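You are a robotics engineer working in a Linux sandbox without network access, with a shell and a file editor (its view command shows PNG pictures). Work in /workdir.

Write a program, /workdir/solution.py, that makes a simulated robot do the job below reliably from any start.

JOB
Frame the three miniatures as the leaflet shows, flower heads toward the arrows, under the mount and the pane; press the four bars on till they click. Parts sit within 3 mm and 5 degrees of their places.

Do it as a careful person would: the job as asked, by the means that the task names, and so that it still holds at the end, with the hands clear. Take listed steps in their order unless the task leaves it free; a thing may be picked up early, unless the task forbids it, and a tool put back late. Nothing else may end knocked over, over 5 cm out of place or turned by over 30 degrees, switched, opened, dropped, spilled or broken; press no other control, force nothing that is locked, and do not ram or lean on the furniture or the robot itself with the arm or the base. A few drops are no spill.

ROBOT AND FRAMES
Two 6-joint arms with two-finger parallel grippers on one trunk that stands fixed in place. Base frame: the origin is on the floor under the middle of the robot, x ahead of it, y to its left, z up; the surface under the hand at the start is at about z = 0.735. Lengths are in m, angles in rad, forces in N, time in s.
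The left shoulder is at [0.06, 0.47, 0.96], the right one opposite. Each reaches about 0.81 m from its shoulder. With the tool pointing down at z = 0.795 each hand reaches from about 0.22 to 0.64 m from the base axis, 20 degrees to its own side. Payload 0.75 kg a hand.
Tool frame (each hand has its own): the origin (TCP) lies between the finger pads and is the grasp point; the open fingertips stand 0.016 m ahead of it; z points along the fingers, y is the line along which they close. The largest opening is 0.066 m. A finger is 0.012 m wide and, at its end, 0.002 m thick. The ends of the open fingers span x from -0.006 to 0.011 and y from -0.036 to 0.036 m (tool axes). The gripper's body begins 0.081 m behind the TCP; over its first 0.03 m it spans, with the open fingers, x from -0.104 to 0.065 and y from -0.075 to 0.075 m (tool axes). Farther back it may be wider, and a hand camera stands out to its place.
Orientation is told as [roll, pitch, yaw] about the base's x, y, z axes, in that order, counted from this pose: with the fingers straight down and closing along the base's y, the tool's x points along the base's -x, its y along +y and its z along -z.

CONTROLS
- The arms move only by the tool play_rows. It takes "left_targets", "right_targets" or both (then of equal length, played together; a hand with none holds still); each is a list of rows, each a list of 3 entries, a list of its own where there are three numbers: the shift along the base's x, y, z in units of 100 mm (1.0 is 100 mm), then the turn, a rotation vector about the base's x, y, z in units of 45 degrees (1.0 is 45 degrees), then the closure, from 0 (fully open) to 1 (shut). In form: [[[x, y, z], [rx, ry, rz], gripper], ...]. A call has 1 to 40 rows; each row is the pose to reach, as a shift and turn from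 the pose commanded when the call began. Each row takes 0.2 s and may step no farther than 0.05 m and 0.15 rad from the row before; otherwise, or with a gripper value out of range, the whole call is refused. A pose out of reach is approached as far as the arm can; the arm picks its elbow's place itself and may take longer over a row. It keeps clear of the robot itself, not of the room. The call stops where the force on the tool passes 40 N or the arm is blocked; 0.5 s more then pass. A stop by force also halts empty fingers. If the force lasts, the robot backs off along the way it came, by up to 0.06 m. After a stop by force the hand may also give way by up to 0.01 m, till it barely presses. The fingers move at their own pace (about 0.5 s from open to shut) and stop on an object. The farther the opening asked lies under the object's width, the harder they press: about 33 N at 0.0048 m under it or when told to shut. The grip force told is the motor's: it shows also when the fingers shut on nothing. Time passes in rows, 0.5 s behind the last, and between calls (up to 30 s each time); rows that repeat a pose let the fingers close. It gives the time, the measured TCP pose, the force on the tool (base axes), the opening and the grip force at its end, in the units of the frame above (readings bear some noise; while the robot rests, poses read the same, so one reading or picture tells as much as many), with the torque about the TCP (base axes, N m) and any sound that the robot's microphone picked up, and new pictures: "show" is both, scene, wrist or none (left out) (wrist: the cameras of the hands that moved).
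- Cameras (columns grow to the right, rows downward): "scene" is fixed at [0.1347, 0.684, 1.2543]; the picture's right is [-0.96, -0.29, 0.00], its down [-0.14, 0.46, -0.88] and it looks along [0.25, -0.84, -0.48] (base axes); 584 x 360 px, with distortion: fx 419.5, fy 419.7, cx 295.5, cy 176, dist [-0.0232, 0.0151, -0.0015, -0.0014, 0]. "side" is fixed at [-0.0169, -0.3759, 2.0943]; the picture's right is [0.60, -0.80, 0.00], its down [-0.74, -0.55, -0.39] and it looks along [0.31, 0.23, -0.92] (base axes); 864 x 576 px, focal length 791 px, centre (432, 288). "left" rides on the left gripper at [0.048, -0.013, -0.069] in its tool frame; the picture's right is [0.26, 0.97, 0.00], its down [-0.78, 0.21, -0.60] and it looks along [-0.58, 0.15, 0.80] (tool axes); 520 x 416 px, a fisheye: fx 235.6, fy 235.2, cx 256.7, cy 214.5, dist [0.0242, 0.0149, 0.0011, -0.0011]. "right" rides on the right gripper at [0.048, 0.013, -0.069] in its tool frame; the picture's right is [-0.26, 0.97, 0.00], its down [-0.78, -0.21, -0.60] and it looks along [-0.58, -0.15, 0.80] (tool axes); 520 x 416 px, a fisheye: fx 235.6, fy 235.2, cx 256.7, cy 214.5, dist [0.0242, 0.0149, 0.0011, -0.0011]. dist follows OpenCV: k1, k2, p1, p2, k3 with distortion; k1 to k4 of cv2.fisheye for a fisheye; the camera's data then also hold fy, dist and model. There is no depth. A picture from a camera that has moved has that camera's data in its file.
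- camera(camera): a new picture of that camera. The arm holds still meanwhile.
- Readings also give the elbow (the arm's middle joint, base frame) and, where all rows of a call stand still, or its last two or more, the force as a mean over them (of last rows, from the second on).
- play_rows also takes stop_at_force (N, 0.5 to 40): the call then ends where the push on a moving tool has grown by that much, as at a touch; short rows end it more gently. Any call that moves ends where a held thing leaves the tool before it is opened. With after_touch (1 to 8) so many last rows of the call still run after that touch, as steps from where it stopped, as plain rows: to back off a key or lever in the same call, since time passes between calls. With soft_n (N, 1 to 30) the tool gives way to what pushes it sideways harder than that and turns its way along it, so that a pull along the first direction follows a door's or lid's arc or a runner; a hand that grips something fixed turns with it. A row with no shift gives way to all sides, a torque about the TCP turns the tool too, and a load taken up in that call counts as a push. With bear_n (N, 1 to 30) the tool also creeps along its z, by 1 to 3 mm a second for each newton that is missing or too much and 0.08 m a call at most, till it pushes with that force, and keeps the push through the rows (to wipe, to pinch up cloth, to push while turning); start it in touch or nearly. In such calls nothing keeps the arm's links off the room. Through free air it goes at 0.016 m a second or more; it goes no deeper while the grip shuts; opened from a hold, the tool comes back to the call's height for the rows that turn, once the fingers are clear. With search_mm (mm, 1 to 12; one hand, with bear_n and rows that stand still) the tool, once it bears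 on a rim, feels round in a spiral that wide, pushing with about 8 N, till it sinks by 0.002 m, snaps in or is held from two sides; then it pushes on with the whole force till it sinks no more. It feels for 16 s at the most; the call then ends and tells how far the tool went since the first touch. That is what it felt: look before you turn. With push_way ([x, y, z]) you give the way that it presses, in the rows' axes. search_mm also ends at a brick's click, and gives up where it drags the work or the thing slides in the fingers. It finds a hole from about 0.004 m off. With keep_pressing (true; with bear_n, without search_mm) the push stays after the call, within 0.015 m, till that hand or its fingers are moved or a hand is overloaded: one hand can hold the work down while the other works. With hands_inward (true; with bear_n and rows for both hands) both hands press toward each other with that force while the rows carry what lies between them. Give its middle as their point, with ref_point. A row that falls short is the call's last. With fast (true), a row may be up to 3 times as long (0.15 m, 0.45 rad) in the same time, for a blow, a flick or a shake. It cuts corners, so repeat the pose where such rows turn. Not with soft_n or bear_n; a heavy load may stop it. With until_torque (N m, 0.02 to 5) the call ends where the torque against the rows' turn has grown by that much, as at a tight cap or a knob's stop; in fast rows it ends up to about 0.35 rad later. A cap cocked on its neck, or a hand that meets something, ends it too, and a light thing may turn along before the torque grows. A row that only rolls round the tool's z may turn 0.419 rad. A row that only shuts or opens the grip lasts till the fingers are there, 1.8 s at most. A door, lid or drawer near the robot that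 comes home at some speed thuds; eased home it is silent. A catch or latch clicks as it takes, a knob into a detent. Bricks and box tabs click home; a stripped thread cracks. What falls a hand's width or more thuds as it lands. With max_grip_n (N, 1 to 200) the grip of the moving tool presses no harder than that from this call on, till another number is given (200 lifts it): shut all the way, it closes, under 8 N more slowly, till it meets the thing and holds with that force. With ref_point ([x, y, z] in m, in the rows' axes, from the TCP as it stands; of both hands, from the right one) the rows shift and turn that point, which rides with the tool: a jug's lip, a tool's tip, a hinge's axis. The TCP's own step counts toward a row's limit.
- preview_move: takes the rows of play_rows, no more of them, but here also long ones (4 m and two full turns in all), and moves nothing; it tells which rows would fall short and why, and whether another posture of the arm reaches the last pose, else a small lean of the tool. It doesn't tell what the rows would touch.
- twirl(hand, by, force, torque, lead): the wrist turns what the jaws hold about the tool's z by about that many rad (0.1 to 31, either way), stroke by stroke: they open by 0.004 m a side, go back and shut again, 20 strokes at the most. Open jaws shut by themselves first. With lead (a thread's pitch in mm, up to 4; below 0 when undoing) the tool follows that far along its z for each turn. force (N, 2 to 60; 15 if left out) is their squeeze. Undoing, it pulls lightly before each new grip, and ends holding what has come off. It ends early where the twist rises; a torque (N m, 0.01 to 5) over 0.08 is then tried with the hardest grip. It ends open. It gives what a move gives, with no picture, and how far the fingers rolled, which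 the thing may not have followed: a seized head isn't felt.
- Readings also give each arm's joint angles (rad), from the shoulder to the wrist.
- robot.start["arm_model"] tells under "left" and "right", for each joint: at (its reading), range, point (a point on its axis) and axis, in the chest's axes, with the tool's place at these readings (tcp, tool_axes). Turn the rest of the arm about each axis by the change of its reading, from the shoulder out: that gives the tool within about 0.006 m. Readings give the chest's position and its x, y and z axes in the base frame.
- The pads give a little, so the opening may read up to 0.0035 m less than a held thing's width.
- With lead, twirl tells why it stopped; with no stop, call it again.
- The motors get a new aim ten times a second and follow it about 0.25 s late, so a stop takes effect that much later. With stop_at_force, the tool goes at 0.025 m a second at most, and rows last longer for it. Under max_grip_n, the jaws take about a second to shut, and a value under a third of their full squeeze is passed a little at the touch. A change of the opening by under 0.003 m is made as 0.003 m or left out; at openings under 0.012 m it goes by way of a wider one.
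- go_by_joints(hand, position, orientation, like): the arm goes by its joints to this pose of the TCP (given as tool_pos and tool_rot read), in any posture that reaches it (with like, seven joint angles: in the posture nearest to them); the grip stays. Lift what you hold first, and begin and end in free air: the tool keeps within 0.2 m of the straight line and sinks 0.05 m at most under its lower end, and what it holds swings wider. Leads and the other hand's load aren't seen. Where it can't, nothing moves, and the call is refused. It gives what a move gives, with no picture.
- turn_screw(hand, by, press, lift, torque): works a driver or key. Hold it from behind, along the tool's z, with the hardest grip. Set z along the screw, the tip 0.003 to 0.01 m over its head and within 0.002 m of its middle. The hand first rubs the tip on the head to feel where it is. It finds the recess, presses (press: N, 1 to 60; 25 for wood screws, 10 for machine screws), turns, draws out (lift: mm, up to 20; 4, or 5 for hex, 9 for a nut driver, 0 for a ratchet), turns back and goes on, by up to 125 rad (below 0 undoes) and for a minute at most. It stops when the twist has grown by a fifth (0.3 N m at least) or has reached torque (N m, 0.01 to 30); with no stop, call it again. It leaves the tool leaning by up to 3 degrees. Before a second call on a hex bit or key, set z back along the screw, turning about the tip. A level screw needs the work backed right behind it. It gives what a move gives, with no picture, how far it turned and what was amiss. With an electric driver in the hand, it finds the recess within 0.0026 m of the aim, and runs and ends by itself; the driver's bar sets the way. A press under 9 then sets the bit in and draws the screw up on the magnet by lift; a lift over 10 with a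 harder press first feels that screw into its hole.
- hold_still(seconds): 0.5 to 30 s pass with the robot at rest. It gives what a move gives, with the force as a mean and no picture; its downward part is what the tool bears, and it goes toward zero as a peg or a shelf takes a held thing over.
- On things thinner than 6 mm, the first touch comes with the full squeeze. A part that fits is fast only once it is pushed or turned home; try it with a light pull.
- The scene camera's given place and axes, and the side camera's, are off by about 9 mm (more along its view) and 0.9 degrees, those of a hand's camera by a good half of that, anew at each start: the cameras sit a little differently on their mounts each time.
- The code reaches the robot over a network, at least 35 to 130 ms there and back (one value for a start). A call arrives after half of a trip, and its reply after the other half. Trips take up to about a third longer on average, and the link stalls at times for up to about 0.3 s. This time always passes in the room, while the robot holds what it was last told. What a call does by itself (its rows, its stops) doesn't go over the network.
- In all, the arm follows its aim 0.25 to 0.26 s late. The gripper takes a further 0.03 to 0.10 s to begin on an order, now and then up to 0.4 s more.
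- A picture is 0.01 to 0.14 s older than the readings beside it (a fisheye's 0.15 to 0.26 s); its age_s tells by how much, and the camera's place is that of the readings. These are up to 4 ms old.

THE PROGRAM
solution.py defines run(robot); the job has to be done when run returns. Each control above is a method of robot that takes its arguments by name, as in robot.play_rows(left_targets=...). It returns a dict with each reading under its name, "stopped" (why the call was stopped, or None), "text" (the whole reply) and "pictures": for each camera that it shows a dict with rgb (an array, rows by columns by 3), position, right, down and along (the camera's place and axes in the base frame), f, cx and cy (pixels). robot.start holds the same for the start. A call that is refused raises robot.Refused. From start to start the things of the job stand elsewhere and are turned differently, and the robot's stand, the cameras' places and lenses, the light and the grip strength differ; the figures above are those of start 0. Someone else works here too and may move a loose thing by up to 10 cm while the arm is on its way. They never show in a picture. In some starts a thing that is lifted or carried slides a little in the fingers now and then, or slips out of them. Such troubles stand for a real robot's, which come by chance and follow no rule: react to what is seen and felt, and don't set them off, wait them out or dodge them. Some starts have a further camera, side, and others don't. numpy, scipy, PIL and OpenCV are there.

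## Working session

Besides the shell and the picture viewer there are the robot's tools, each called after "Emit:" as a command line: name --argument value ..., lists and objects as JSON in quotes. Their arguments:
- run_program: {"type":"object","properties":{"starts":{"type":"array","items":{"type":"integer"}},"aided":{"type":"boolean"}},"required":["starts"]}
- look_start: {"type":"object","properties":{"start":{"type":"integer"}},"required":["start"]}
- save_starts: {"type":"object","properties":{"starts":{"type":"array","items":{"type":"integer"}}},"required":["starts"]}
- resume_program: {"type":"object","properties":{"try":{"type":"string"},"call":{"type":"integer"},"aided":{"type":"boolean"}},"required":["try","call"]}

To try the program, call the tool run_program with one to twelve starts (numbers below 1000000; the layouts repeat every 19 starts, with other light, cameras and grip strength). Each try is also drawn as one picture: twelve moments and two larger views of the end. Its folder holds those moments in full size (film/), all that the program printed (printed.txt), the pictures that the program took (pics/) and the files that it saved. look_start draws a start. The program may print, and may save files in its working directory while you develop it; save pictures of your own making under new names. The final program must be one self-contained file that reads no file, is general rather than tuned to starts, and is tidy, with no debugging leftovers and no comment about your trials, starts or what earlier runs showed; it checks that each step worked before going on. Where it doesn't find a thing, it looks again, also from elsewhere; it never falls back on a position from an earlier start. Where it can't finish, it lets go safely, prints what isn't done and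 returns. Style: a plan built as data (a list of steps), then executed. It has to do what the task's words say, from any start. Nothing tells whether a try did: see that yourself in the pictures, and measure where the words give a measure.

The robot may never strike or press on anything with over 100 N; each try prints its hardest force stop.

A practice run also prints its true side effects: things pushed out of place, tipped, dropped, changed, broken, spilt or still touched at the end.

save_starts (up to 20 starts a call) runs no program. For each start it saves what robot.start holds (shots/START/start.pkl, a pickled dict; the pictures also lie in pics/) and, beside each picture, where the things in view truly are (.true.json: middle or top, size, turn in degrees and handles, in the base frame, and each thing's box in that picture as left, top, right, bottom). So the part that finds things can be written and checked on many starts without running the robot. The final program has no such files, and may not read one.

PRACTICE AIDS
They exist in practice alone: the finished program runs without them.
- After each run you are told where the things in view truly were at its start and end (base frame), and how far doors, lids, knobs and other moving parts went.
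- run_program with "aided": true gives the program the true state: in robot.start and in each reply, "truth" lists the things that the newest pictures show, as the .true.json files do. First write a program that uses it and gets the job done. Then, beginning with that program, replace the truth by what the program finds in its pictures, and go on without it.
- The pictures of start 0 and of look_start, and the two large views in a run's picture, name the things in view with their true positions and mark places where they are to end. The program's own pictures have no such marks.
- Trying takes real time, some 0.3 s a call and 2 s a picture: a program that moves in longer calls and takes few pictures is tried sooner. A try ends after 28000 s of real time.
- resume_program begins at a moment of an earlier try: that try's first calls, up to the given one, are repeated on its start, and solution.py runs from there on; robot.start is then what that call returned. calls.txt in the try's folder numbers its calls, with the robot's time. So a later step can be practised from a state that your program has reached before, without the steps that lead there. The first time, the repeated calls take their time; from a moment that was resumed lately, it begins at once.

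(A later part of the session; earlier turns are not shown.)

```bash
cd /workdir; grep -v "^ L\|^     " runs/012_start1/printed.txt | cut -c1-330 | head -120
```

```text
   found frame [401.6 -30.8 735. ] -86 tilt 0
   found leaflet [559.  -31.9 736. ] -90 tilt 75
   hues [[9.0, -1.0, 4.0], [0.0, 3.0, -3.0], [2.0, -14.0, 15.0]]
   found mount [399.  265.8 749.5] -83 tilt 1
   found pink miniature [323.5 177.2 744.4] -84 tilt 1
   found first short bar [ 272.9 -178.1  739. ] -52 tilt 1
   found first long bar [ 490.7 -151.7  740.7] -89 tilt 1
   found second long bar [ 394.9 -315.2  741.2] -96 tilt 2
   found one board [ 372.4 -312.5  734.9] -96 tilt 0
   found other board [ 372.3 -312.2  734.9] -96 tilt 0
   found second short bar [ 290.2 -296.3  740.8] -18 tilt 1
   found purple miniature [317.9 330.2 743.4] -84 tilt 1
   found yellow miniature [326.  249.6 744. ] -84 tilt 0
   found pane [496.2 268.3 747.3] -84 tilt 0
== pick pink miniature left grip [-6.5  0.  17.2] lean 10 roll 0 on frame from [330.  169.8 745.2] to [400.9  26.1 748.8]
== lay pink miniature left grip [-6.6 -0.  17.1] lean 11 roll -0 on frame from [329.5 168.8 775.6] to [402.4  26.  748.8]
   TRUTH pink cosmos miniature [399.  29. 752.] -85.0 0
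== pick purple miniature left grip [-6.   0.  16.6] lean 20 roll 0 on frame from [314.5 329.3 746.2] to [406.9 -33.8 748.9]
== lay purple miniature left grip [-5.   0.1 16.2] lean 20 roll 0 on frame from [312.2 328.8 775.6] to [407.  -33.6 748.9]
   TRUTH purple agapanthus miniature [403. -29. 752.] -85.0 0
== pick yellow miniature left grip [-5.3  0.  15.7] lean 30 roll 0 on frame from [323.2 249.6 746.3] to [412.2 -92.5 749.2]
== lay yellow miniature left grip [-5.1  0.1 15.9] lean 30 roll -0 on frame from [326.5 248.1 778.8] to [412.3 -92.5 749.2]
   TRUTH yellow daisy miniature [409. -88. 752.] -84.0 0
== pick mount left grip [-66.5   0.   13. ] lean 10 roll 0 on frame from [407.9 258.8 750.4] to [406.9 -32.2 755. ]
== lay mount left grip [-65.    0.1  13.1] lean 10 roll 1 on frame from [407.8 260.  779.5] to [407.  -32.2 755. ]
   TRUTH green window mount [404. -30. 756.] -85.0 0
== pick pane left grip [-9.   0.  12.4] lean 20 roll 0 on frame from [497.6 268.4 750.2] to [407.2 -32.4 757.1]
== lay pane left grip [-11.5  -0.1  12.6] lean 20 roll -0 on frame from [498.2 266.3 782.6] to [407.2 -32.5 757.1]
   TRUTH clear pane [403. -27. 760.] -85.0 1
== touch frame [ 30. -39.  25.] right lean 5
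   tips [ 26.5 -36.9  24.9] z 24.77 F [-4.4, -7.3, 10.0]
== touch frame [ 0.  0. 24.] right lean 5
   tips [-2.9  1.9 24.6] z 24.60 F [-7.6, -9.4, 8.7]
   [ 0.4  0.4 -0.1] 10N   [3.8 4.4 0.4] 6N   [0.8 3.  0.2] 2N   [-1.2 -2.3 -1.1] 0N   [ 3.7 -3.6 -1.3] 5N   [ 3.1 -1.1 -1.2] 5N
== touch frame [ 0.  0. 24.] right lean 5
   tips [-3.8  3.4 23.4] z 23.45 F [-2.1, -2.2, 7.0]

== pick first long bar right grip [ 5.2 -1.7 20. ] lean 5 roll 5 on frame from [ 497.7 -157.6  740.3] to [370.9 -34.3 760.5]
== lay first long bar right grip [ 4.2 -1.2 20.4] lean 5 roll 4 on frame from [ 500.4 -155.   774.3] to [371.1 -34.7 760.4]
   TRUTH long frame bar [367. -32. 768.] 95.0 0
== touch first long bar [ 0.   0.  13.2] right lean 5
   tips [-4.8 -0.5 13. ] z 38.88 F [-6.1, -9.7, 7.5]
   [0.4 0.2 0.2] 10N   [0.6 0.4 0.1] 16N   [ 0.9  1.  -0. ] 18N   [ 1.4  1.4 -0. ] 20N   [ 2.2  2.3 -0.2] 22N   >> c377 heard: snap
   [ 3.   3.3 -1.3] 23N
   TRUTH pink cosmos miniature [403.  34. 752.] -85.0 0
   TRUTH purple agapanthus miniature [407. -24. 752.] -85.0 0
== pick second long bar right grip [-51.   0.  19.] lean 10 roll 0 on frame from [ 399.3 -320.8  740.8] to [446.9 -25.  760.6]
== lay second long bar right grip [-51.    0.1  18.5] lean 10 roll -0 on frame from [ 399.1 -320.   769.1] to [447.4 -25.1 760.2]
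   TRUTH long frame bar [444. -21. 768.] 95.0 0
== touch second long bar [ 0.   0.  13.2] right lean 15
   tips [ 5.8 -5.6 14.3] z 40.80 F [3.2, 4.1, -0.2]
   [ 0.6  0.4 -0.2] 2N   [ 1.1  1.1 -0.2] 4N   [ 1.6  1.5 -0.3] 5N   [ 1.9  2.  -0.9] 8N   [ 2.5  2.6 -0.9] 9N   [ 3.   2.9 -0.8] 8N   [ 3.7  3.9 -1.1] 12N   >> c435 heard: snap
   [ 3.9  3.9 -1.9] 13N
   TRUTH triple picture frame [407. -24. 751.] -85.0 0
   TRUTH green window mount [408. -25. 756.] -85.0 0
== pick first short bar right grip [ 3.8  0.  19. ] lean 0 roll 0 on frame from [ 278.6 -184.   740.3] to [ 418.4 -129.5  760.2]
== lay first short bar right grip [ 3.5 -0.1 19.8] lean -0 roll 0 on frame from [ 280.3 -180.4  770.6] to [ 418.6 -129.5  760.2]
lay the first short bar in: the frame is not where it was
   found frame [414.5  -0.2 735. ] -84 tilt 0
== lay first short bar right grip [ 3.5 -0.1 19.8] lean -0 roll 0 on frame from [378.6  -6.6 905. ] to [ 424.8 -101.7  760. ]
lay the first short bar in: the frame is not where it was
find the frame: not found: frame
   found frame [441.2 -26.9 735. ] -85 tilt 0
== lay first short bar right grip [ 3.6 -0.2 19.4] lean 0 roll -0 on frame from [431.4 -83.  937.1] to [ 449.7 -128.5  760. ]
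lay the first short bar in: the frame is not where it was
   found frame [414.5  -0.7 735. ] -84 tilt 0
== lay first short bar right grip [ 3.5 -0.1 19.3] lean -0 roll -0 on frame from [378.1  -9.7 900.8] to [ 425.  -102.2  760. ]
lay the first short bar in: the frame is not where it was
   found frame [403. -29. 735.] -85 tilt 0
== lay first short bar right grip [ 3.5  0.  19.4] lean -1 roll -1 on frame from [433.4 -80.7 936.9] to [ 411.6 -130.7  760. ]
lay the first short bar in: the frame is not where it was
find the frame: not found: frame
   found frame [416.1  -0.8 735. ] -84 tilt 0
== lay first short bar right grip [ 3.7 -0.2 19.3] lean -0 roll -0 on frame from [375.2 -11.5 906.7] to [ 426.6 -102.2  760. ]
lay the first short bar in: the frame is not where it was
find the frame: not found: frame
== lay first short bar right grip [ 3.7 -0.2 19.2] lean -0 roll -0 on table from [ 297.8 -215.7  905. ] to [ 260. -100.  735.]
   TRUTH short frame bar [257. -98. 741.] -179.0 0
Not done: find the frame; lay the first short bar in; press the first short bar on; lay the second short bar in; press the second short bar on
robot time 905 real 1206 cpu 264 looks 226
```

```bash
cd /workdir; awk '/== pick pink/,/the frame is not/' runs/012_start1/printed.txt | sed 's/ oboard:[0-9/.]*//g; s/  */ /g' | cut -c1-200 | awk '/^ L/{printf "\n%s",$0;next}/^ (held|tool)/{printf " |%s",$0;next}{printf "\n%s",$0}' | sed -n '1,18p;45,150p' | cut -c1-260
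```

```text
== pick pink miniature left grip [-6.5 0. 17.2] lean 10 roll 0 on frame from [330. 169.8 745.2] to [400.9 26.1 748.8]
 L12 t=104 c26 n0 frame!:8/1.00 mount:42/0.67(1.4mm,0.4d) pink:55/1.00 purpl:32/1.00 yello:43/1.00 pane:46/0.96(1.1mm,1.1d) | tool [-2.8 0.9 74.7] [ 0. 0.3 -0.2] w 54.1
 L13 t=106 c28 n0 mount:41/0.92 pink:74/1.00 purpl:35/1.00 yello:51/1.00 pane:21/0.91 | tool [ 2.4 0.8 25.3] [-0. 0.3 0. ] w 54.1
 L14 t=108 c31 n1 mount:40/0.87 pink:83/1.00 purpl:35/1.00 yello:54/1.00 pane:16/0.92 | tool [ 0.4 -0.5 9.4] [-0.6 -0.4 0.1] w 54.1
 L15 t=111 c35 n3 mount:37/0.88 pink:89/1.00 purpl:35/1.00 yello:55/1.00 pane:16/1.00 | tool [-1. -0.5 0.2] [-0.4 -0.4 0. ] w 54.1
 L16 t=111 c36 n0 mount:38/0.89 pink:89/1.00 purpl:35/1.00 yello:55/1.00 pane:16/1.00 | tool [-1. -0.5 0.2] [-0.5 -0.4 0. ] w 54.1
 L17 t=113 c38 n0 pink=:68/1.00 mount:35/0.92 purpl:35/1.00 yello:55/1.00 pane:23/0.90 | held [ 0.3 0.1 -0.1] [0.3 0.4 0. ] w 40.9
 L18 t=115 c40 n0 pink:67/0.99 mount:33/0.94 purpl:34/1.00 yello:50/1.00 pane:29/0.93 | held [-0.1 0. 0.1] [0.3 0.5 0.3] w 40.9
== lay pink miniature left grip [-6.6 -0. 17.1] lean 11 roll -0 on frame from [329.5 168.8 775.6] to [402.4 26. 748.8]
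 L19 t=118 c42 n0 pink=:67/1.00 frame:239/1.00 mount:61/0.89 leafl:19/1.00 flong:14/1.00(1.9mm,0.7d) purpl!:8/1.00 yello:25/1.00 | held [-0. 0. 0.] [ 0. -0. -0.] part [-3.3 -4.7 38.1] [-0.6 0.9 -0.3] F [-5. 6.6 3.5] w 40.9
 L20 t=120 c44 n0 pink=:68/1.00 frame:258/1.00 mount:49/0.93 leafl:18/1.00 flong:24/0.96 yello:15/1.00 | held [-0. 0. 0.] [ 0. -0. -0.] part [ 5.8 1.4 25.1] [ 0.2 -0.6 -0.2] F [-10.2 11.6 3.3] w 40.9
 L21 t=128 c53 n8 pink=:67/1.00 frame:226/1.00 mount:54/0.93 leafl:15/1.00 yello:10/1.00 | held [-0. 0. 0.] [ 0. -0. -0.] part [-1.1 -0.9 6.7] [0.1 0.5 0.2] F [ 7.1 -7.8 0.9] w 40.9
 L22 t=131 c57 n3 pink=:68/1.00 frame:229/1.00 mount:48/0.91 leafl:14/1.00 yello:10/1.00 | held [-0. 0. 0.] [ 0. -0. -0.] part [ 0.2 -0.3 7.2] [0.3 0.3 0.2] F [-5.2 6.3 -1.5] w 40.9
 L23 t=132 c59 n1 pink:67/1.00 frame:226/1.00 mount:43/0.92 leafl:14/0.88 | held [ 0.5 -0. -0.3] [-0. -0.7 -0.1] part [ 0.2 -0.7 1.3] [ 0.2 -0.3 -0.2] F [-8. 8.2 2.4] w 40.9
 L24 t=134 c61 n1 pink=:55/1.00 frame:240/1.00 mount:44/0.94 leafl:14/0.88 | held [ 0.5 -0. -0.3] [-0. -0.7 -0.1] part [ 0.3 0. -0.4] [ 0.4 -0.3 -0.3] F [-3.9 5.9 5.4] w 40.9
 TRUTH pink cosmos miniature [399. 29. 752.] -85.0 0
 L25 t=137 c64 n0 frame:263/1.00 mount:59/0.91 leafl:17/1.00 pink:51/1.00(1.2mm,0.2d) flong:15/1.00 yello:25/1.00 pane!:7/1.00 part [ 0.5 0. -1.1] [ 0.2 0. -0.3] F [-2.1 1.6 -6.1] w 49.9
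 L48 t=201 c132 n1 mount:117/0.95 yello:84/1.00 pane:35/0.96 | tool [-1.1 0.2 8.5] [0.2 0. 0. ] w 53.8
 L49 t=210 c141 n8 mount:123/0.93 yello:88/1.00 pane:34/0.98 | tool [ 1.8 -1.3 2.3] [-0.1 -1. -0.1] w 53.8
 L50 t=212 c144 n2 mount:113/0.94 yello:90/1.00 pane:31/0.97 | tool [ 0.1 -0. 0.2] [-0.2 -0.1 0.2] w 53.8
 L51 t=213 c146 n0 yello:65/1.00 mount:116/0.92 pane:29/1.00 | held [ 0.3 -0.1 -0.1] [ 0.1 0.1 -0.2] w 40.7
 L52 t=215 c148 n0 yello=:65/1.00 mount:78/0.90(1.1mm,0.3d) pane:42/0.94 | held [ 0.3 -0.1 -0.1] [ 0.1 0.1 -0.2] w 40.7
== lay yellow miniature left grip [-5.1 0.1 15.9] lean 30 roll -0 on frame from [326.5 248.1 778.8] to [412.3 -92.5 749.2]
 L53 t=219 c150 n0 yello=:65/1.00 frame:154/0.92 leafl:25/1.00 pink:31/1.00 fshort:62/0.75 flong:197/0.92 slong:34/1.00 sshort:48/0.75(0.5mm,1.4d) purpl:42/1.00 | held [ 0. 0. -0.] [-0. 0. -0.] part [-4.5 -6.1 31.6] [-1.4 1.1 -0.4] F [-12. 13.8 3.2] w 40.7
 L54 t=221 c152 n0 yello=:65/1.00 frame:133/1.00 leafl:25/1.00 pink:17/1.00 fshort:63/0.73 flong:193/0.93 slong:38/1.00 sshort:53/0.73 purpl:43/1.00 | held [ 0. 0. -0.] [-0. 0. -0.] part [ 2.2 0.8 22.2] [ 0.2 -0.3 -0.1] F [-13.7 16. 4.4] w 40.7
 L55 t=229 c161 n8 yello=:65/1.00 frame:140/1.00 leafl:25/0.89 pink:12/1.00 fshort:67/0.74 flong:174/0.92 slong:26/1.00 sshort:38/0.85 purpl:46/1.00 | held [ 0. 0. -0.] [-0. 0. -0.] part [ 2. 1.4 10.7] [ 0.3 -0.1 -0.1] F [ 7.1 -8.8 1.1] w 40.7
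 L56 t=238 c170 n8 yello=:65/1.00 frame:144/0.94 leafl:29/1.00 pink:11/1.00 fshort:67/0.74 flong:166/0.90 slong:19/1.00 sshort:30/0.85 purpl:47/1.00 | held [ 0. 0. -0.] [-0. 0. -0.] part [-0.5 0.3 8. ] [-0.2 0.3 -0. ] F [ 1.6 -2.8 -0.2] w 40.7
 L57 t=239 c172 n1 yello=:65/1.00 frameW:138/0.95(1.2mm,0.2d) pink!:8/1.00 fshort:68/0.74 flong:158/0.87(1.1mm,0.1d) slong:18/1.00 sshort:24/0.89 purpl:48/1.00 | held [ 0. 0. -0.] [-0. 0. -0.] part [0. 0.1 3.7] [-0.2 -0.6 0.2] F [ 7.6 -8.8 0.1] w 40.7
 L58 t=241 c174 n1 yello=:58/1.00 frame:159/0.89(1.1mm,0.1d) leafl:23/1.00 fshort:69/0.74 flong:153/0.86 slong:13/1.00 sshort:14/1.00 purpl:50/1.00 | held [ 0. 0. -0.] [-0. 0. -0.] part [-0.3 0.2 -0.4] [-0.1 -0.8 0.2] F [-8. 9.7 4.3] w 40.7
 TRUTH yellow daisy miniature [409. -88. 752.] -84.0 0
 L59 t=244 c177 n0 frame:168/0.90(1.0mm,0.1d) leafl:23/1.00 pink:20/1.00 fshort:62/0.73 flong:190/0.94 slong:32/1.00 sshort:53/0.76 purpl:43/1.00 yello:49/1.00(1.1mm,0.4d) part [-0.6 0.3 -0.8] [0.4 0.
== pick mount left grip [-66.5 0. 13. ] lean 10 roll 0 on frame from [407.9 258.8 750.4] to [406.9 -32.2 755. ]
 L60 t=249 c179 n0 mount:174/0.82(1.0mm,0.2d) pane!:38/0.49 | tool [ 0.8 0.8 83.8] [-0.5 -1.7 0.4] w 65.8
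 L61 t=250 c181 n0 mount:112/0.86 pane:75/0.99 | tool [-5.6 1.7 21.3] [ 0.2 0.7 -0.2] w 65.8
 L62 t=252 c183 n0 mount:118/0.87 pane:71/0.97 | tool [0.3 0.1 9.6] [0.1 0. 0.1] w 65.8
 L63 t=260 c192 n8 mount:114/0.86 pane:65/0.99 | tool [0.1 0.1 1. ] [0.3 0.2 0.1] w 65.8
 L64 t=268 c201 n8 mount:111/0.86 pane:64/1.00 | tool [ 0.7 -1.3 0.2] [ 0.1 0.4 -0.2] w 65.8
 L65 t=269 c203 n0 mount:102/0.85(1.2mm,0.2d) pane:62/0.97 | held [ 1.5 -0.1 0.2] [-0.6 -0.2 -0.2] w 58.9
 L66 t=271 c205 n0 mount=:120/1.00 pane:82/0.99 | held [ 1.5 -0.1 0.2] [-0.6 -0.2 -0.2] w 58.9
== lay mount left grip [-65. 0.1 13.1] lean 10 roll 1 on frame from [407.8 260. 779.5] to [407. -32.2 755. ]
 L67 t=275 c207 n0 mount=:107/0.89 frame:81/0.98 leafl:19/1.00 pink:27/1.00 flong:17/1.00 purpl:28/1.00 pane:12/1.00 | held [0. 0. 0.] [ 0. -0. 0.] part [-1.3 -2. 40. ] [-0.5 0.2 0.1] F [-6. 6.3 2.9] w 58.9
 L68 t=277 c209 n0 mount=:106/0.88 frame:104/0.97 leafl:12/1.00 pink:33/1.00 flong!:7/1.00 purpl:34/1.00 pane!:8/1.00 | held [0. 0. 0.] [ 0. -0. 0.] part [-0.9 -1.1 17.5] [-0.4 0.3 -0.2] F [-6.5 7.6 1.9] w 58.9
 L69 t=285 c218 n8 mountW:93/0.70(1.8mm,1.5d) frame:86/0.93 leafl!:9/1.00 purpl:23/1.00 | held [ 0.4 -0. 0.1] [ 0.1 -1.5 0.2] part [0.4 0.2 7.3] [ 0.1 -1.3 0.1] F [ 6.7 -7.3 -4.3] w 58.9
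 L70 t=287 c220 n1 mountW:67/0.63(1.7mm,3.4d) frame:113/0.99 | held [-0.6 -0. 2.1] [-0.1 1.9 0.1] part [-0.4 -0.1 -0.8] [-0.4 3.3 0. ] F [-11.3 13.2 2.8] w 58.9
 L71 t=288 c222 n1 mountW:77/0.63(0.9mm,3.0d) frame:98/0.95 leafl!:8/0.89 | held [-1.7 -0.1 4.5] [0.2 4.9 0.1] part [0.7 0.3 1.6] [ 0.1 2.7 -0. ] F [ 10.9 -12.7 -2. ] w 58.9
 L72 t=290 c224 n1 mountW:87/0.65(2.6mm,2.6d) frame:107/1.00 leafl!:9/1.00 flong!:8/1.00 | held [-2.1 -0.1 4.9] [0.4 7.5 0.1] part [1.1 0.5 2.4] [ 0.3 2.5 -0.1] F [ 9.3 -8.1 1.7] w 58.9
 L73 t=291 c226 n1 mountW:74/0.62(3.6mm,1.0d) frame:153/1.00 leafl:10/1.00 flong!:9/0.83 | held [-1.2 -0.1 0.4] [-0.2 6.7 0.2] part [1. 0.9 1.1] [ 0.8 -0.9 0.2] F [ 7.4 -8.4 0.5] w 58.9
 L74 t=298 c233 n6 mount=:117/0.82 frame:94/0.86 leafl:12/1.00 pink:20/1.00 flong:15/1.00 purpl:21/1.00 | held [-1.2 -0.1 0.4] [-0.2 6.7 0.2] part [0.5 0.5 8.1] [ 0.3 -0. -0. ] F [ 0.4 -0.2 -1.8] w 58.9
 L75 t=299 c235 n1 mount=:62/0.65 frame:133/0.88 leafl!:9/1.00 flong!:7/0.88 | held [-1.2 -0.1 0.4] [-0.2 6.7 0.2] part [-1.1 -0.7 1.3] [-0.1 0.3 0. ] F [-3.3 4.3 3. ] w 58.9
 L76 t=301 c237 n1 mount:61/0.56(1.1mm,0.7d) frame:150/1.00 flong!:8/1.00 | held [-1.2 -0.1 0.8] [-0. 6.1 0. ] part [-0.6 -0.2 0.5] [-0.2 -0.4 -0.2] F [-8.4 9.8 6.7] w 58.9
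 L77 t=302 c239 n1 mount=:73/0.61 frame:153/1.00 leafl!:8/1.00 flong!:8/1.00 | held [-1.2 -0.1 0.8] [-0. 6.1 0. ] part [0.9 0.5 0.4] [-0.4 -0.3 -0.2] F [-11.1 12.5 4.6] w 58.9
 TRUTH green window mount [404. -30. 756.] -85.0 0
 L78 t=305 c242 n0 frame:167/0.99 mount:90/0.55 leafl:20/1.00 flong:35/1.00 pane:12/0.97 part [ 1. 0.9 -0.4] [ 0.5 -0. -0.1] F [-2.3 2.4 -7. ] w 66.0
== pick pane left grip [-9. 0. 12.4] lean 20 roll 0 on frame from [497.6 268.4 750.2] to [407.2 -32.4 757.1]
 L79 t=309 c244 n0 frame:36/0.95(1.2mm,0.1d) leafl:12/1.00 pane:149/1.00 | tool [-0.7 -2.6 76.2] [0. 0. 0.] w 66.0
 L80 t=311 c246 n0 pane:196/1.00 | tool [-2.4 0.2 25.7] [-0.1 -0. -0. ] w 66.0
 L81 t=313 c248 n0 pane:194/1.00 | tool [-0.3 0.7 8.3] [ 0. -0.1 -0.1] w 66.0
 L82 t=316 c252 n3 pane:190/0.99 | tool [-0.6 0.5 0.3] [-0.1 0.2 0.3] w 66.0
 L83 t=316 c253 n0 pane:191/1.00 | tool [-0.6 0.6 0.2] [-0.1 0.2 0.3] w 66.0
 L84 t=318 c255 n0 pane:174/1.00 | held [-0.3 0.1 -0.5] [ 0.1 0.1 -0.3] w 58.9
 L85 t=320 c257 n0 paneW:157/0.91(2.0mm,0.1d) | held [-2.2 0.1 -1. ] [ 0.1 0.2 -0.3] w 58.9
== lay pane left grip [-11.5 -0.1 12.6] lean 20 roll -0 on frame from [498.2 266.3 782.6] to [407.2 -32.5 757.1]
 L86 t=324 c259 n0 pane:36/0.95 frame:237/1.00 mount!:44/0.24 leafl:24/1.00 fshort:57/0.70 flong:129/0.96 | held [ 0.2 -0. 0.2] [-0.1 0.7 -0.1] part [-2.1 1.1 39.1] [-0.3 0.9 -0.2] F [0. 0.2 4. ] w 58.9
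 L87 t=326 c261 n0 frame:216/0.97 mount!:43/0.21 leafl:19/1.00 fshort:61/0.76 flong:112/0.94 | held [ 0.2 -0. 0.2] [-0.1 0.7 -0.1] part [ 0.3 0.5 17.3] [ 0.1 -0.1 0.2] F [ 2.7 -2.5 3.2] w 58.9
 L88 t=332 c268 n6 frame:204/0.95 mount!:87/0.42 leafl:14/1.00 fshort:44/0.80 flong:98/0.92 | held [ 0.2 -0. 0.2] [-0.1 0.7 -0.1] part [-0.4 -0.2 5.6] [-0.2 0.3 -0.2] F [-8.2 9.7 -1.5] w 58.9
 L89 t=333 c270 n1 frame:202/0.95 mount!:73/0.44 leafl:13/1.00 fshort:37/0.84 flong:94/0.92 | held [ 0.2 -0. 0.2] [-0.1 0.7 -0.1] part [-1.4 -0.1 2.2] [0. 0. 0.] F [ 9.4 -11.6 2.1] w 58.9
 TRUTH clear pane [403. -27. 760.] -85.0 1
 L90 t=337 c273 n0 frame:237/1.00 mount!:68/0.35 leafl:23/1.00 fshort:62/0.74 flong:122/0.96 pane!:0/0.00 part [-1.3 0. 0. ] [-0. -0. -0.2] F [-2.3 1.8 -6.4] w 66.0
== touch frame [ 30. -39. 25.] right lean 5
 L91 t=348 c276 n0 frame:175/0.99 mount!:62/0.46 fshort:12/0.62 flong:240/0.83
 L92 t=349 c278 n0 frame:147/0.94 mount:75/0.63 fshort:17/0.61 flong:241/0.82
 tips [ 26.5 -36.9 24.9] z 24.77 F [-4.4, -7.3, 10.0]
== touch frame [ 0. 0. 24.] right lean 5
 L93 t=357 c285 n5 frame:157/0.80 mount:117/0.74 leafl:35/1.00 fshort:17/0.59 flong:269/0.97
 L94 t=359 c287 n0 frame:154/0.84 mount:109/0.65 leafl:18/1.00 fshort!:19/0.53 flong:257/0.92
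 tips [-2.9 1.9 24.6] z 24.60 F [-7.6, -9.4, 8.7]
 [ 0.4 0.4 -0.1] 10N [3.8 4.4 0.4] 6N [0.8 3. 0.2] 2N [-1.2 -2.3 -1.1] 0N [ 3.7 -3.6 -1.3] 5N [ 3.1 -1.1 -1.2] 5N
 L95 t=371 c299 n4 frame:159/0.85(1.2mm,0.1d) mount:113/0.71 leafl:30/1.00 fshort!:16/0.48 flong:267/0.95
== touch frame [ 0. 0. 24.] right lean 5
 L96 t=373 c301 n0 frame:151/0.78 mount:111/0.70 leafl:36/1.00 fshort:16/0.57 flong:271/0.97
 L97 t=375 c303 n0 frame:154/0.83 mount:105/0.70 leafl:27/1.00 fshort!:18/0.51 flong:262/0.94
 tips [-3.8 3.4 23.4] z 23.45 F [-2.1, -2.2, 7.0]

 L98 t=380 c309 n4 frame:161/0.85 mount:107/0.72 leafl:37/1.00 fshort!:16/0.52 flong:263/0.96
== pick first long bar right grip [ 5.2 -1.7 20. ] lean 5 roll 5 on frame from [ 497.7 -157.6 740.3] to [370.9 -34.3 760.5]
 L99 t=384 c311 n0 frame:132/0.88 mount:56/0.74 leafl:65/1.00 fshort:44/0.71 flongW:255/0.98(1.5mm,3.4d) slong:46/0.73(1.2mm,0.5d) | tool [ 3.9 0.6 76.6] [ 0. 3.1 -0.1] w 32.9
 L100 t=386 c313 n0 frame:100/0.93 mount:62/0.86 leafl:50/1.00 fshort:28/0.64 flong:233/0.97 slong:40/0.70 | tool [-0.9 -0.9 28.4] [-0.2 0.4 -0. ] w 32.9
 L101 t=388 c316 n1 frame:89/0.98 mount:49/0.88 leafl:35/1.00 fshort:16/0.59 flong:225/0.96 slong:36/0.70 | tool [-0.1 -0. 13.7] [-0.4 -0.3 0.1] w 32.9
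 L102 t=396 c325 n8 frame:76/1.00 mount:35/0.92 leafl:26/1.00 fshort:14/0.68 flong:216/0.96 slong:33/0.65 | tool [-0.4 0.6 1.4] [-0.1 -0.3 0.2] w 32.9
 L103 t=404 c333 n7 frame:74/1.00 mount:33/0.92 leafl:24/1.00 fshort:14/0.66 flong:214/0.95 slong:34/0.65 | tool [-0.2 0.8 -0. ] [-0.2 0.1 -0.1] w 32.9
 L104 t=405 c335 n0 flong=:196/0.95 frame:63/1.00 mount:36/0.90 leafl:30/1.00 fshort:25/0.62 slong:13/0.60 | held [ 1.1 0.5 -1.1] [ 0.1 -0.2 0.1] w 20.5
 L105 t=407 c337 n0 flong:204/0.98 frame:88/0.91 mount:62/0.84 leafl:57/1.00 fshort:32/0.65 slong:13/0.58 | held [ 1. 0.5 -0.3] [ 0.5 -0.1 0.1] w 20.5
== lay first long bar right grip [ 4.2 -1.2 20.4] lean 5 roll 4 on frame from [ 500.4 -155. 774.3] to [371.1 -34.7 760.4]
 L106 t=410 c339 n0 flong=:191/0.92 frame:66/0.99 mount:68/0.88 leafl:37/0.92 slong:39/0.74 sshort:26/0.73 | held [-0. 0. 0.] [ 0. -0. 0.] part [-0.2 1. 46.5] [-0.1 0. -0. ] F [11.2 14.4 -4.1] w 20.5
 L107 t=412 c341 n0 flong=:191/0.92 frame:58/0.97 mount:77/0.95 leafl:32/0.91 slong:44/0.73 sshort:30/0.78 | held [-0. 0. 0.] [ 0. -0. 0.] part [ 2.5 -0.8 19.2] [-0.2 -0.3 0. ] F [0.4 1.6 2.9] w 20.5
 L108 t=421 c350 n8 flong:184/0.90 frame:56/0.97 mount:74/0.95 leafl:27/0.90 slong:43/0.71 sshort:25/0.68 | held [ 0. 0.1 -0.3] [ 0.1 -0.1 -0.3] part [-0.1 -0.6 9.1] [ 0. 0.1 -0.1] F [ 5.5 7. -2.5] w 20.2
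 L109 t=425 c355 n4 flong=:183/0.90 frame:56/0.98 mount:74/0.94 leafl:27/0.87 slong:44/0.71 sshort:24/0.67 | held [ 0. 0.1 -0.3] [ 0.1 -0.1 -0.3] part [-0.3 -0.4 9.5] [0.1 0.1 0. ] F [ 1.6 3.7 -2.9] w 20.2
 L110 t=427 c357 n1 flong=:185/0.91 frame:54/0.98 mount:72/0.95 leafl:27/0.87 slong:46/0.72 sshort:25/0.73 | held [ 0. 0.1 -0.3] [ 0.1 -0.1 -0.3] part [-0.1 1.5 6.1] [0.6 0. 0.1] F [1.4 0.6 3.5] w 20.2
 L111 t=429 c359 n1 flong=:184/0.90 frame:53/1.00 mount:79/0.87 leafl:26/0.93 slong:41/0.69 sshort:27/0.75 | held [ 0. 0.1 -0.3] [ 0.1 -0.1 -0.3] part [ 0.3 -0.3 1.7] [ 0.3 -0.2 0.1] F [-1.4 -2.9 3.6] w 20.2
 TRUTH long frame bar [367. -32. 768.] 95.0 0
 L112 t=434 c362 n0 frame:71/1.00 mount:82/0.96 leafl:25/0.89 flong:184/0.74(1.7mm,0.9d) slong:75/0.80 sshort:34/0.71 part [ 0. -0.7 1.5] [-0.8 0.3 -0.2] F [ 0.4 -2.1 -7. ] w 28.3
== touch first long bar [ 0. 0. 13.2] right lean 5
 L113 t=436 c364 n0 frame:71/1.00 mount!:51/0.53 leafl:104/1.00 flong:128/0.91 sshort:22/0.73
 L114 t=437 c366 n0 frame:62/1.00 mount:55/0.58 leafl:78/0.99 flong:117/0.97 sshort:21/0.69
 tips [-4.8 -0.5 13. ] z 38.88 F [-6.1, -9.7, 7.5]
 [0.4 0.2 0.2] 10N [0.6 0.4 0.1] 16N [ 0.9 1. -0. ] 18N [ 1.4 1.4 -0. ] 20N [ 2.2 2.3 -0.2] 22N >> c377 heard: snap
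 [ 3. 3.3 -1.3] 23N
 TRUTH pink cosmos miniature [403. 34. 752.] -85.0 0
 TRUTH purple agapanthus miniature [407. -24. 752.] -85.0 0
 L115 t=449 c379 n5 frameW:69/0.85(4.9mm,0.2d) mount:84/0.88 leafl:102/1.00 flong:125/0.91 sshort:22/0.71
== pick second long bar right grip [-51. 0. 19.] lean 10 roll 0 on frame from [ 399.3 -320.8 740.8] to [446.9 -25. 760.6]
 L116 t=455 c381 n0 frame:74/0.91(1.3mm,0.3d) mount:37/0.75 leafl:33/0.95 fshort:19/0.78 flong:10/0.93 slong:226/0.99 sshort:73/0.90 | tool [-3.2 3.5 78.7] [ 0.6 -0.3 0.2] w 32.4
 L117 t=457 c383 n0 frame:69/0.85 mount:32/0.70 leafl:12/1.00 slong:208/0.99 sshort:95/0.83 | tool [ 1.1 -1.4 29.9] [-0.2 0.3 -0.2] w 32.4
 L118 t=461 c387 n2 frame:58/0.94 mount:32/0.81 leafl!:8/0.85 slong:196/0.98 sshort:79/0.72 | tool [ 0.5 -0.6 13.5] [0.1 0.1 0.2] w 32.4
 L119 t=467 c394 n6 frame:49/0.93 mount:24/0.86 slong:188/0.85 sshort:53/0.67 | tool [ 0.2 0.7 -0.7] [-0. -0.3 -0.1] w 32.4
 L120 t=467 c395 n0 frame:50/0.93 mount:24/0.86 slong:177/0.80 sshort:58/0.73 | tool [ 0.2 0.7 -0.7] [ 0. -0.2 -0.1] w 32.4
 L121 t=468 c397 n0 slong=:161/0.89 frame:44/0.94 mount:12/0.81 fshort!:8/0.30 sshort:61/0.73 | held [-0.1 -0.1 0.5] [0. 0.2 0.1] w 20.2
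 L122 t=470 c399 n0 slong=:163/0.88 frame:57/0.90 mount:14/0.64 leafl!:9/0.82 sshort:95/0.80 | held [-0.1 -0.1 0.5] [0. 0.2 0.1] w 20.2
== lay second long bar right grip [-51. 0.1 18.5] lean 10 roll -0 on frame from [ 399.1 -320. 769.1] to [447.4 -25.1 760.2]
 L123 t=477 c401 n0 slong:154/0.92(0.4mm,1.2d) frame!:0/0.00 mount:17/0.67 leafl:26/0.93 flong:231/0.96 | held [-0. -0.1 -0.1] [-1.2 0.1 -0.2] part [-1.7 1.7 41.6] [1.5 0.6 0.4] F [ -9.5 -10. 0.5] w 20.2
 L124 t=478 c403 n0 slong=:151/0.90 frame!:8/1.00 mount:29/0.67 leafl:27/0.90 flong:182/0.88 | held [-0. -0.1 -0.1] [-1.2 0.1 -0.2] part [ 0.8 0.5 19.7] [0. 0.2 0. ] F [-0.6 0. 4. ] w 20.2
 L125 t=487 c412 n8 slong=:146/0.86 frame!:8/1.00 mount:71/0.80 leafl:25/0.89 flong:166/0.89 | held [-0. -0.1 -0.1] [-1.2 0.1 -0.2] part [-0.8 0. 7.5] [ 0.2 0.3 -0.1] F [5.7 6.4 0.6] w 20.2
 L126 t=488 c414 n1 slong=:141/0.84 frame!:9/1.00 mount:70/0.80 leafl:25/0.89 flong:167/0.90 | held [-0. -0.1 -0.1] [-1.2 0.1 -0.2] part [-0.5 -0.2 7.7] [0.3 0. 0. ] F [-6.6 -5.4 0.6] w 20.2
```

```bash
cd /workdir; wc -l src/*.py
```

```text
  107 src/a_geom.py
  236 src/b_shapes.py
  272 src/c_track.py
  135 src/d_arm.py
  226 src/e_scene.py
  151 src/f_things.py
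   69 src/g_move.py
  148 src/h_plan.py
  217 src/i_skills.py
  202 src/j_job.py
 1763 total
```

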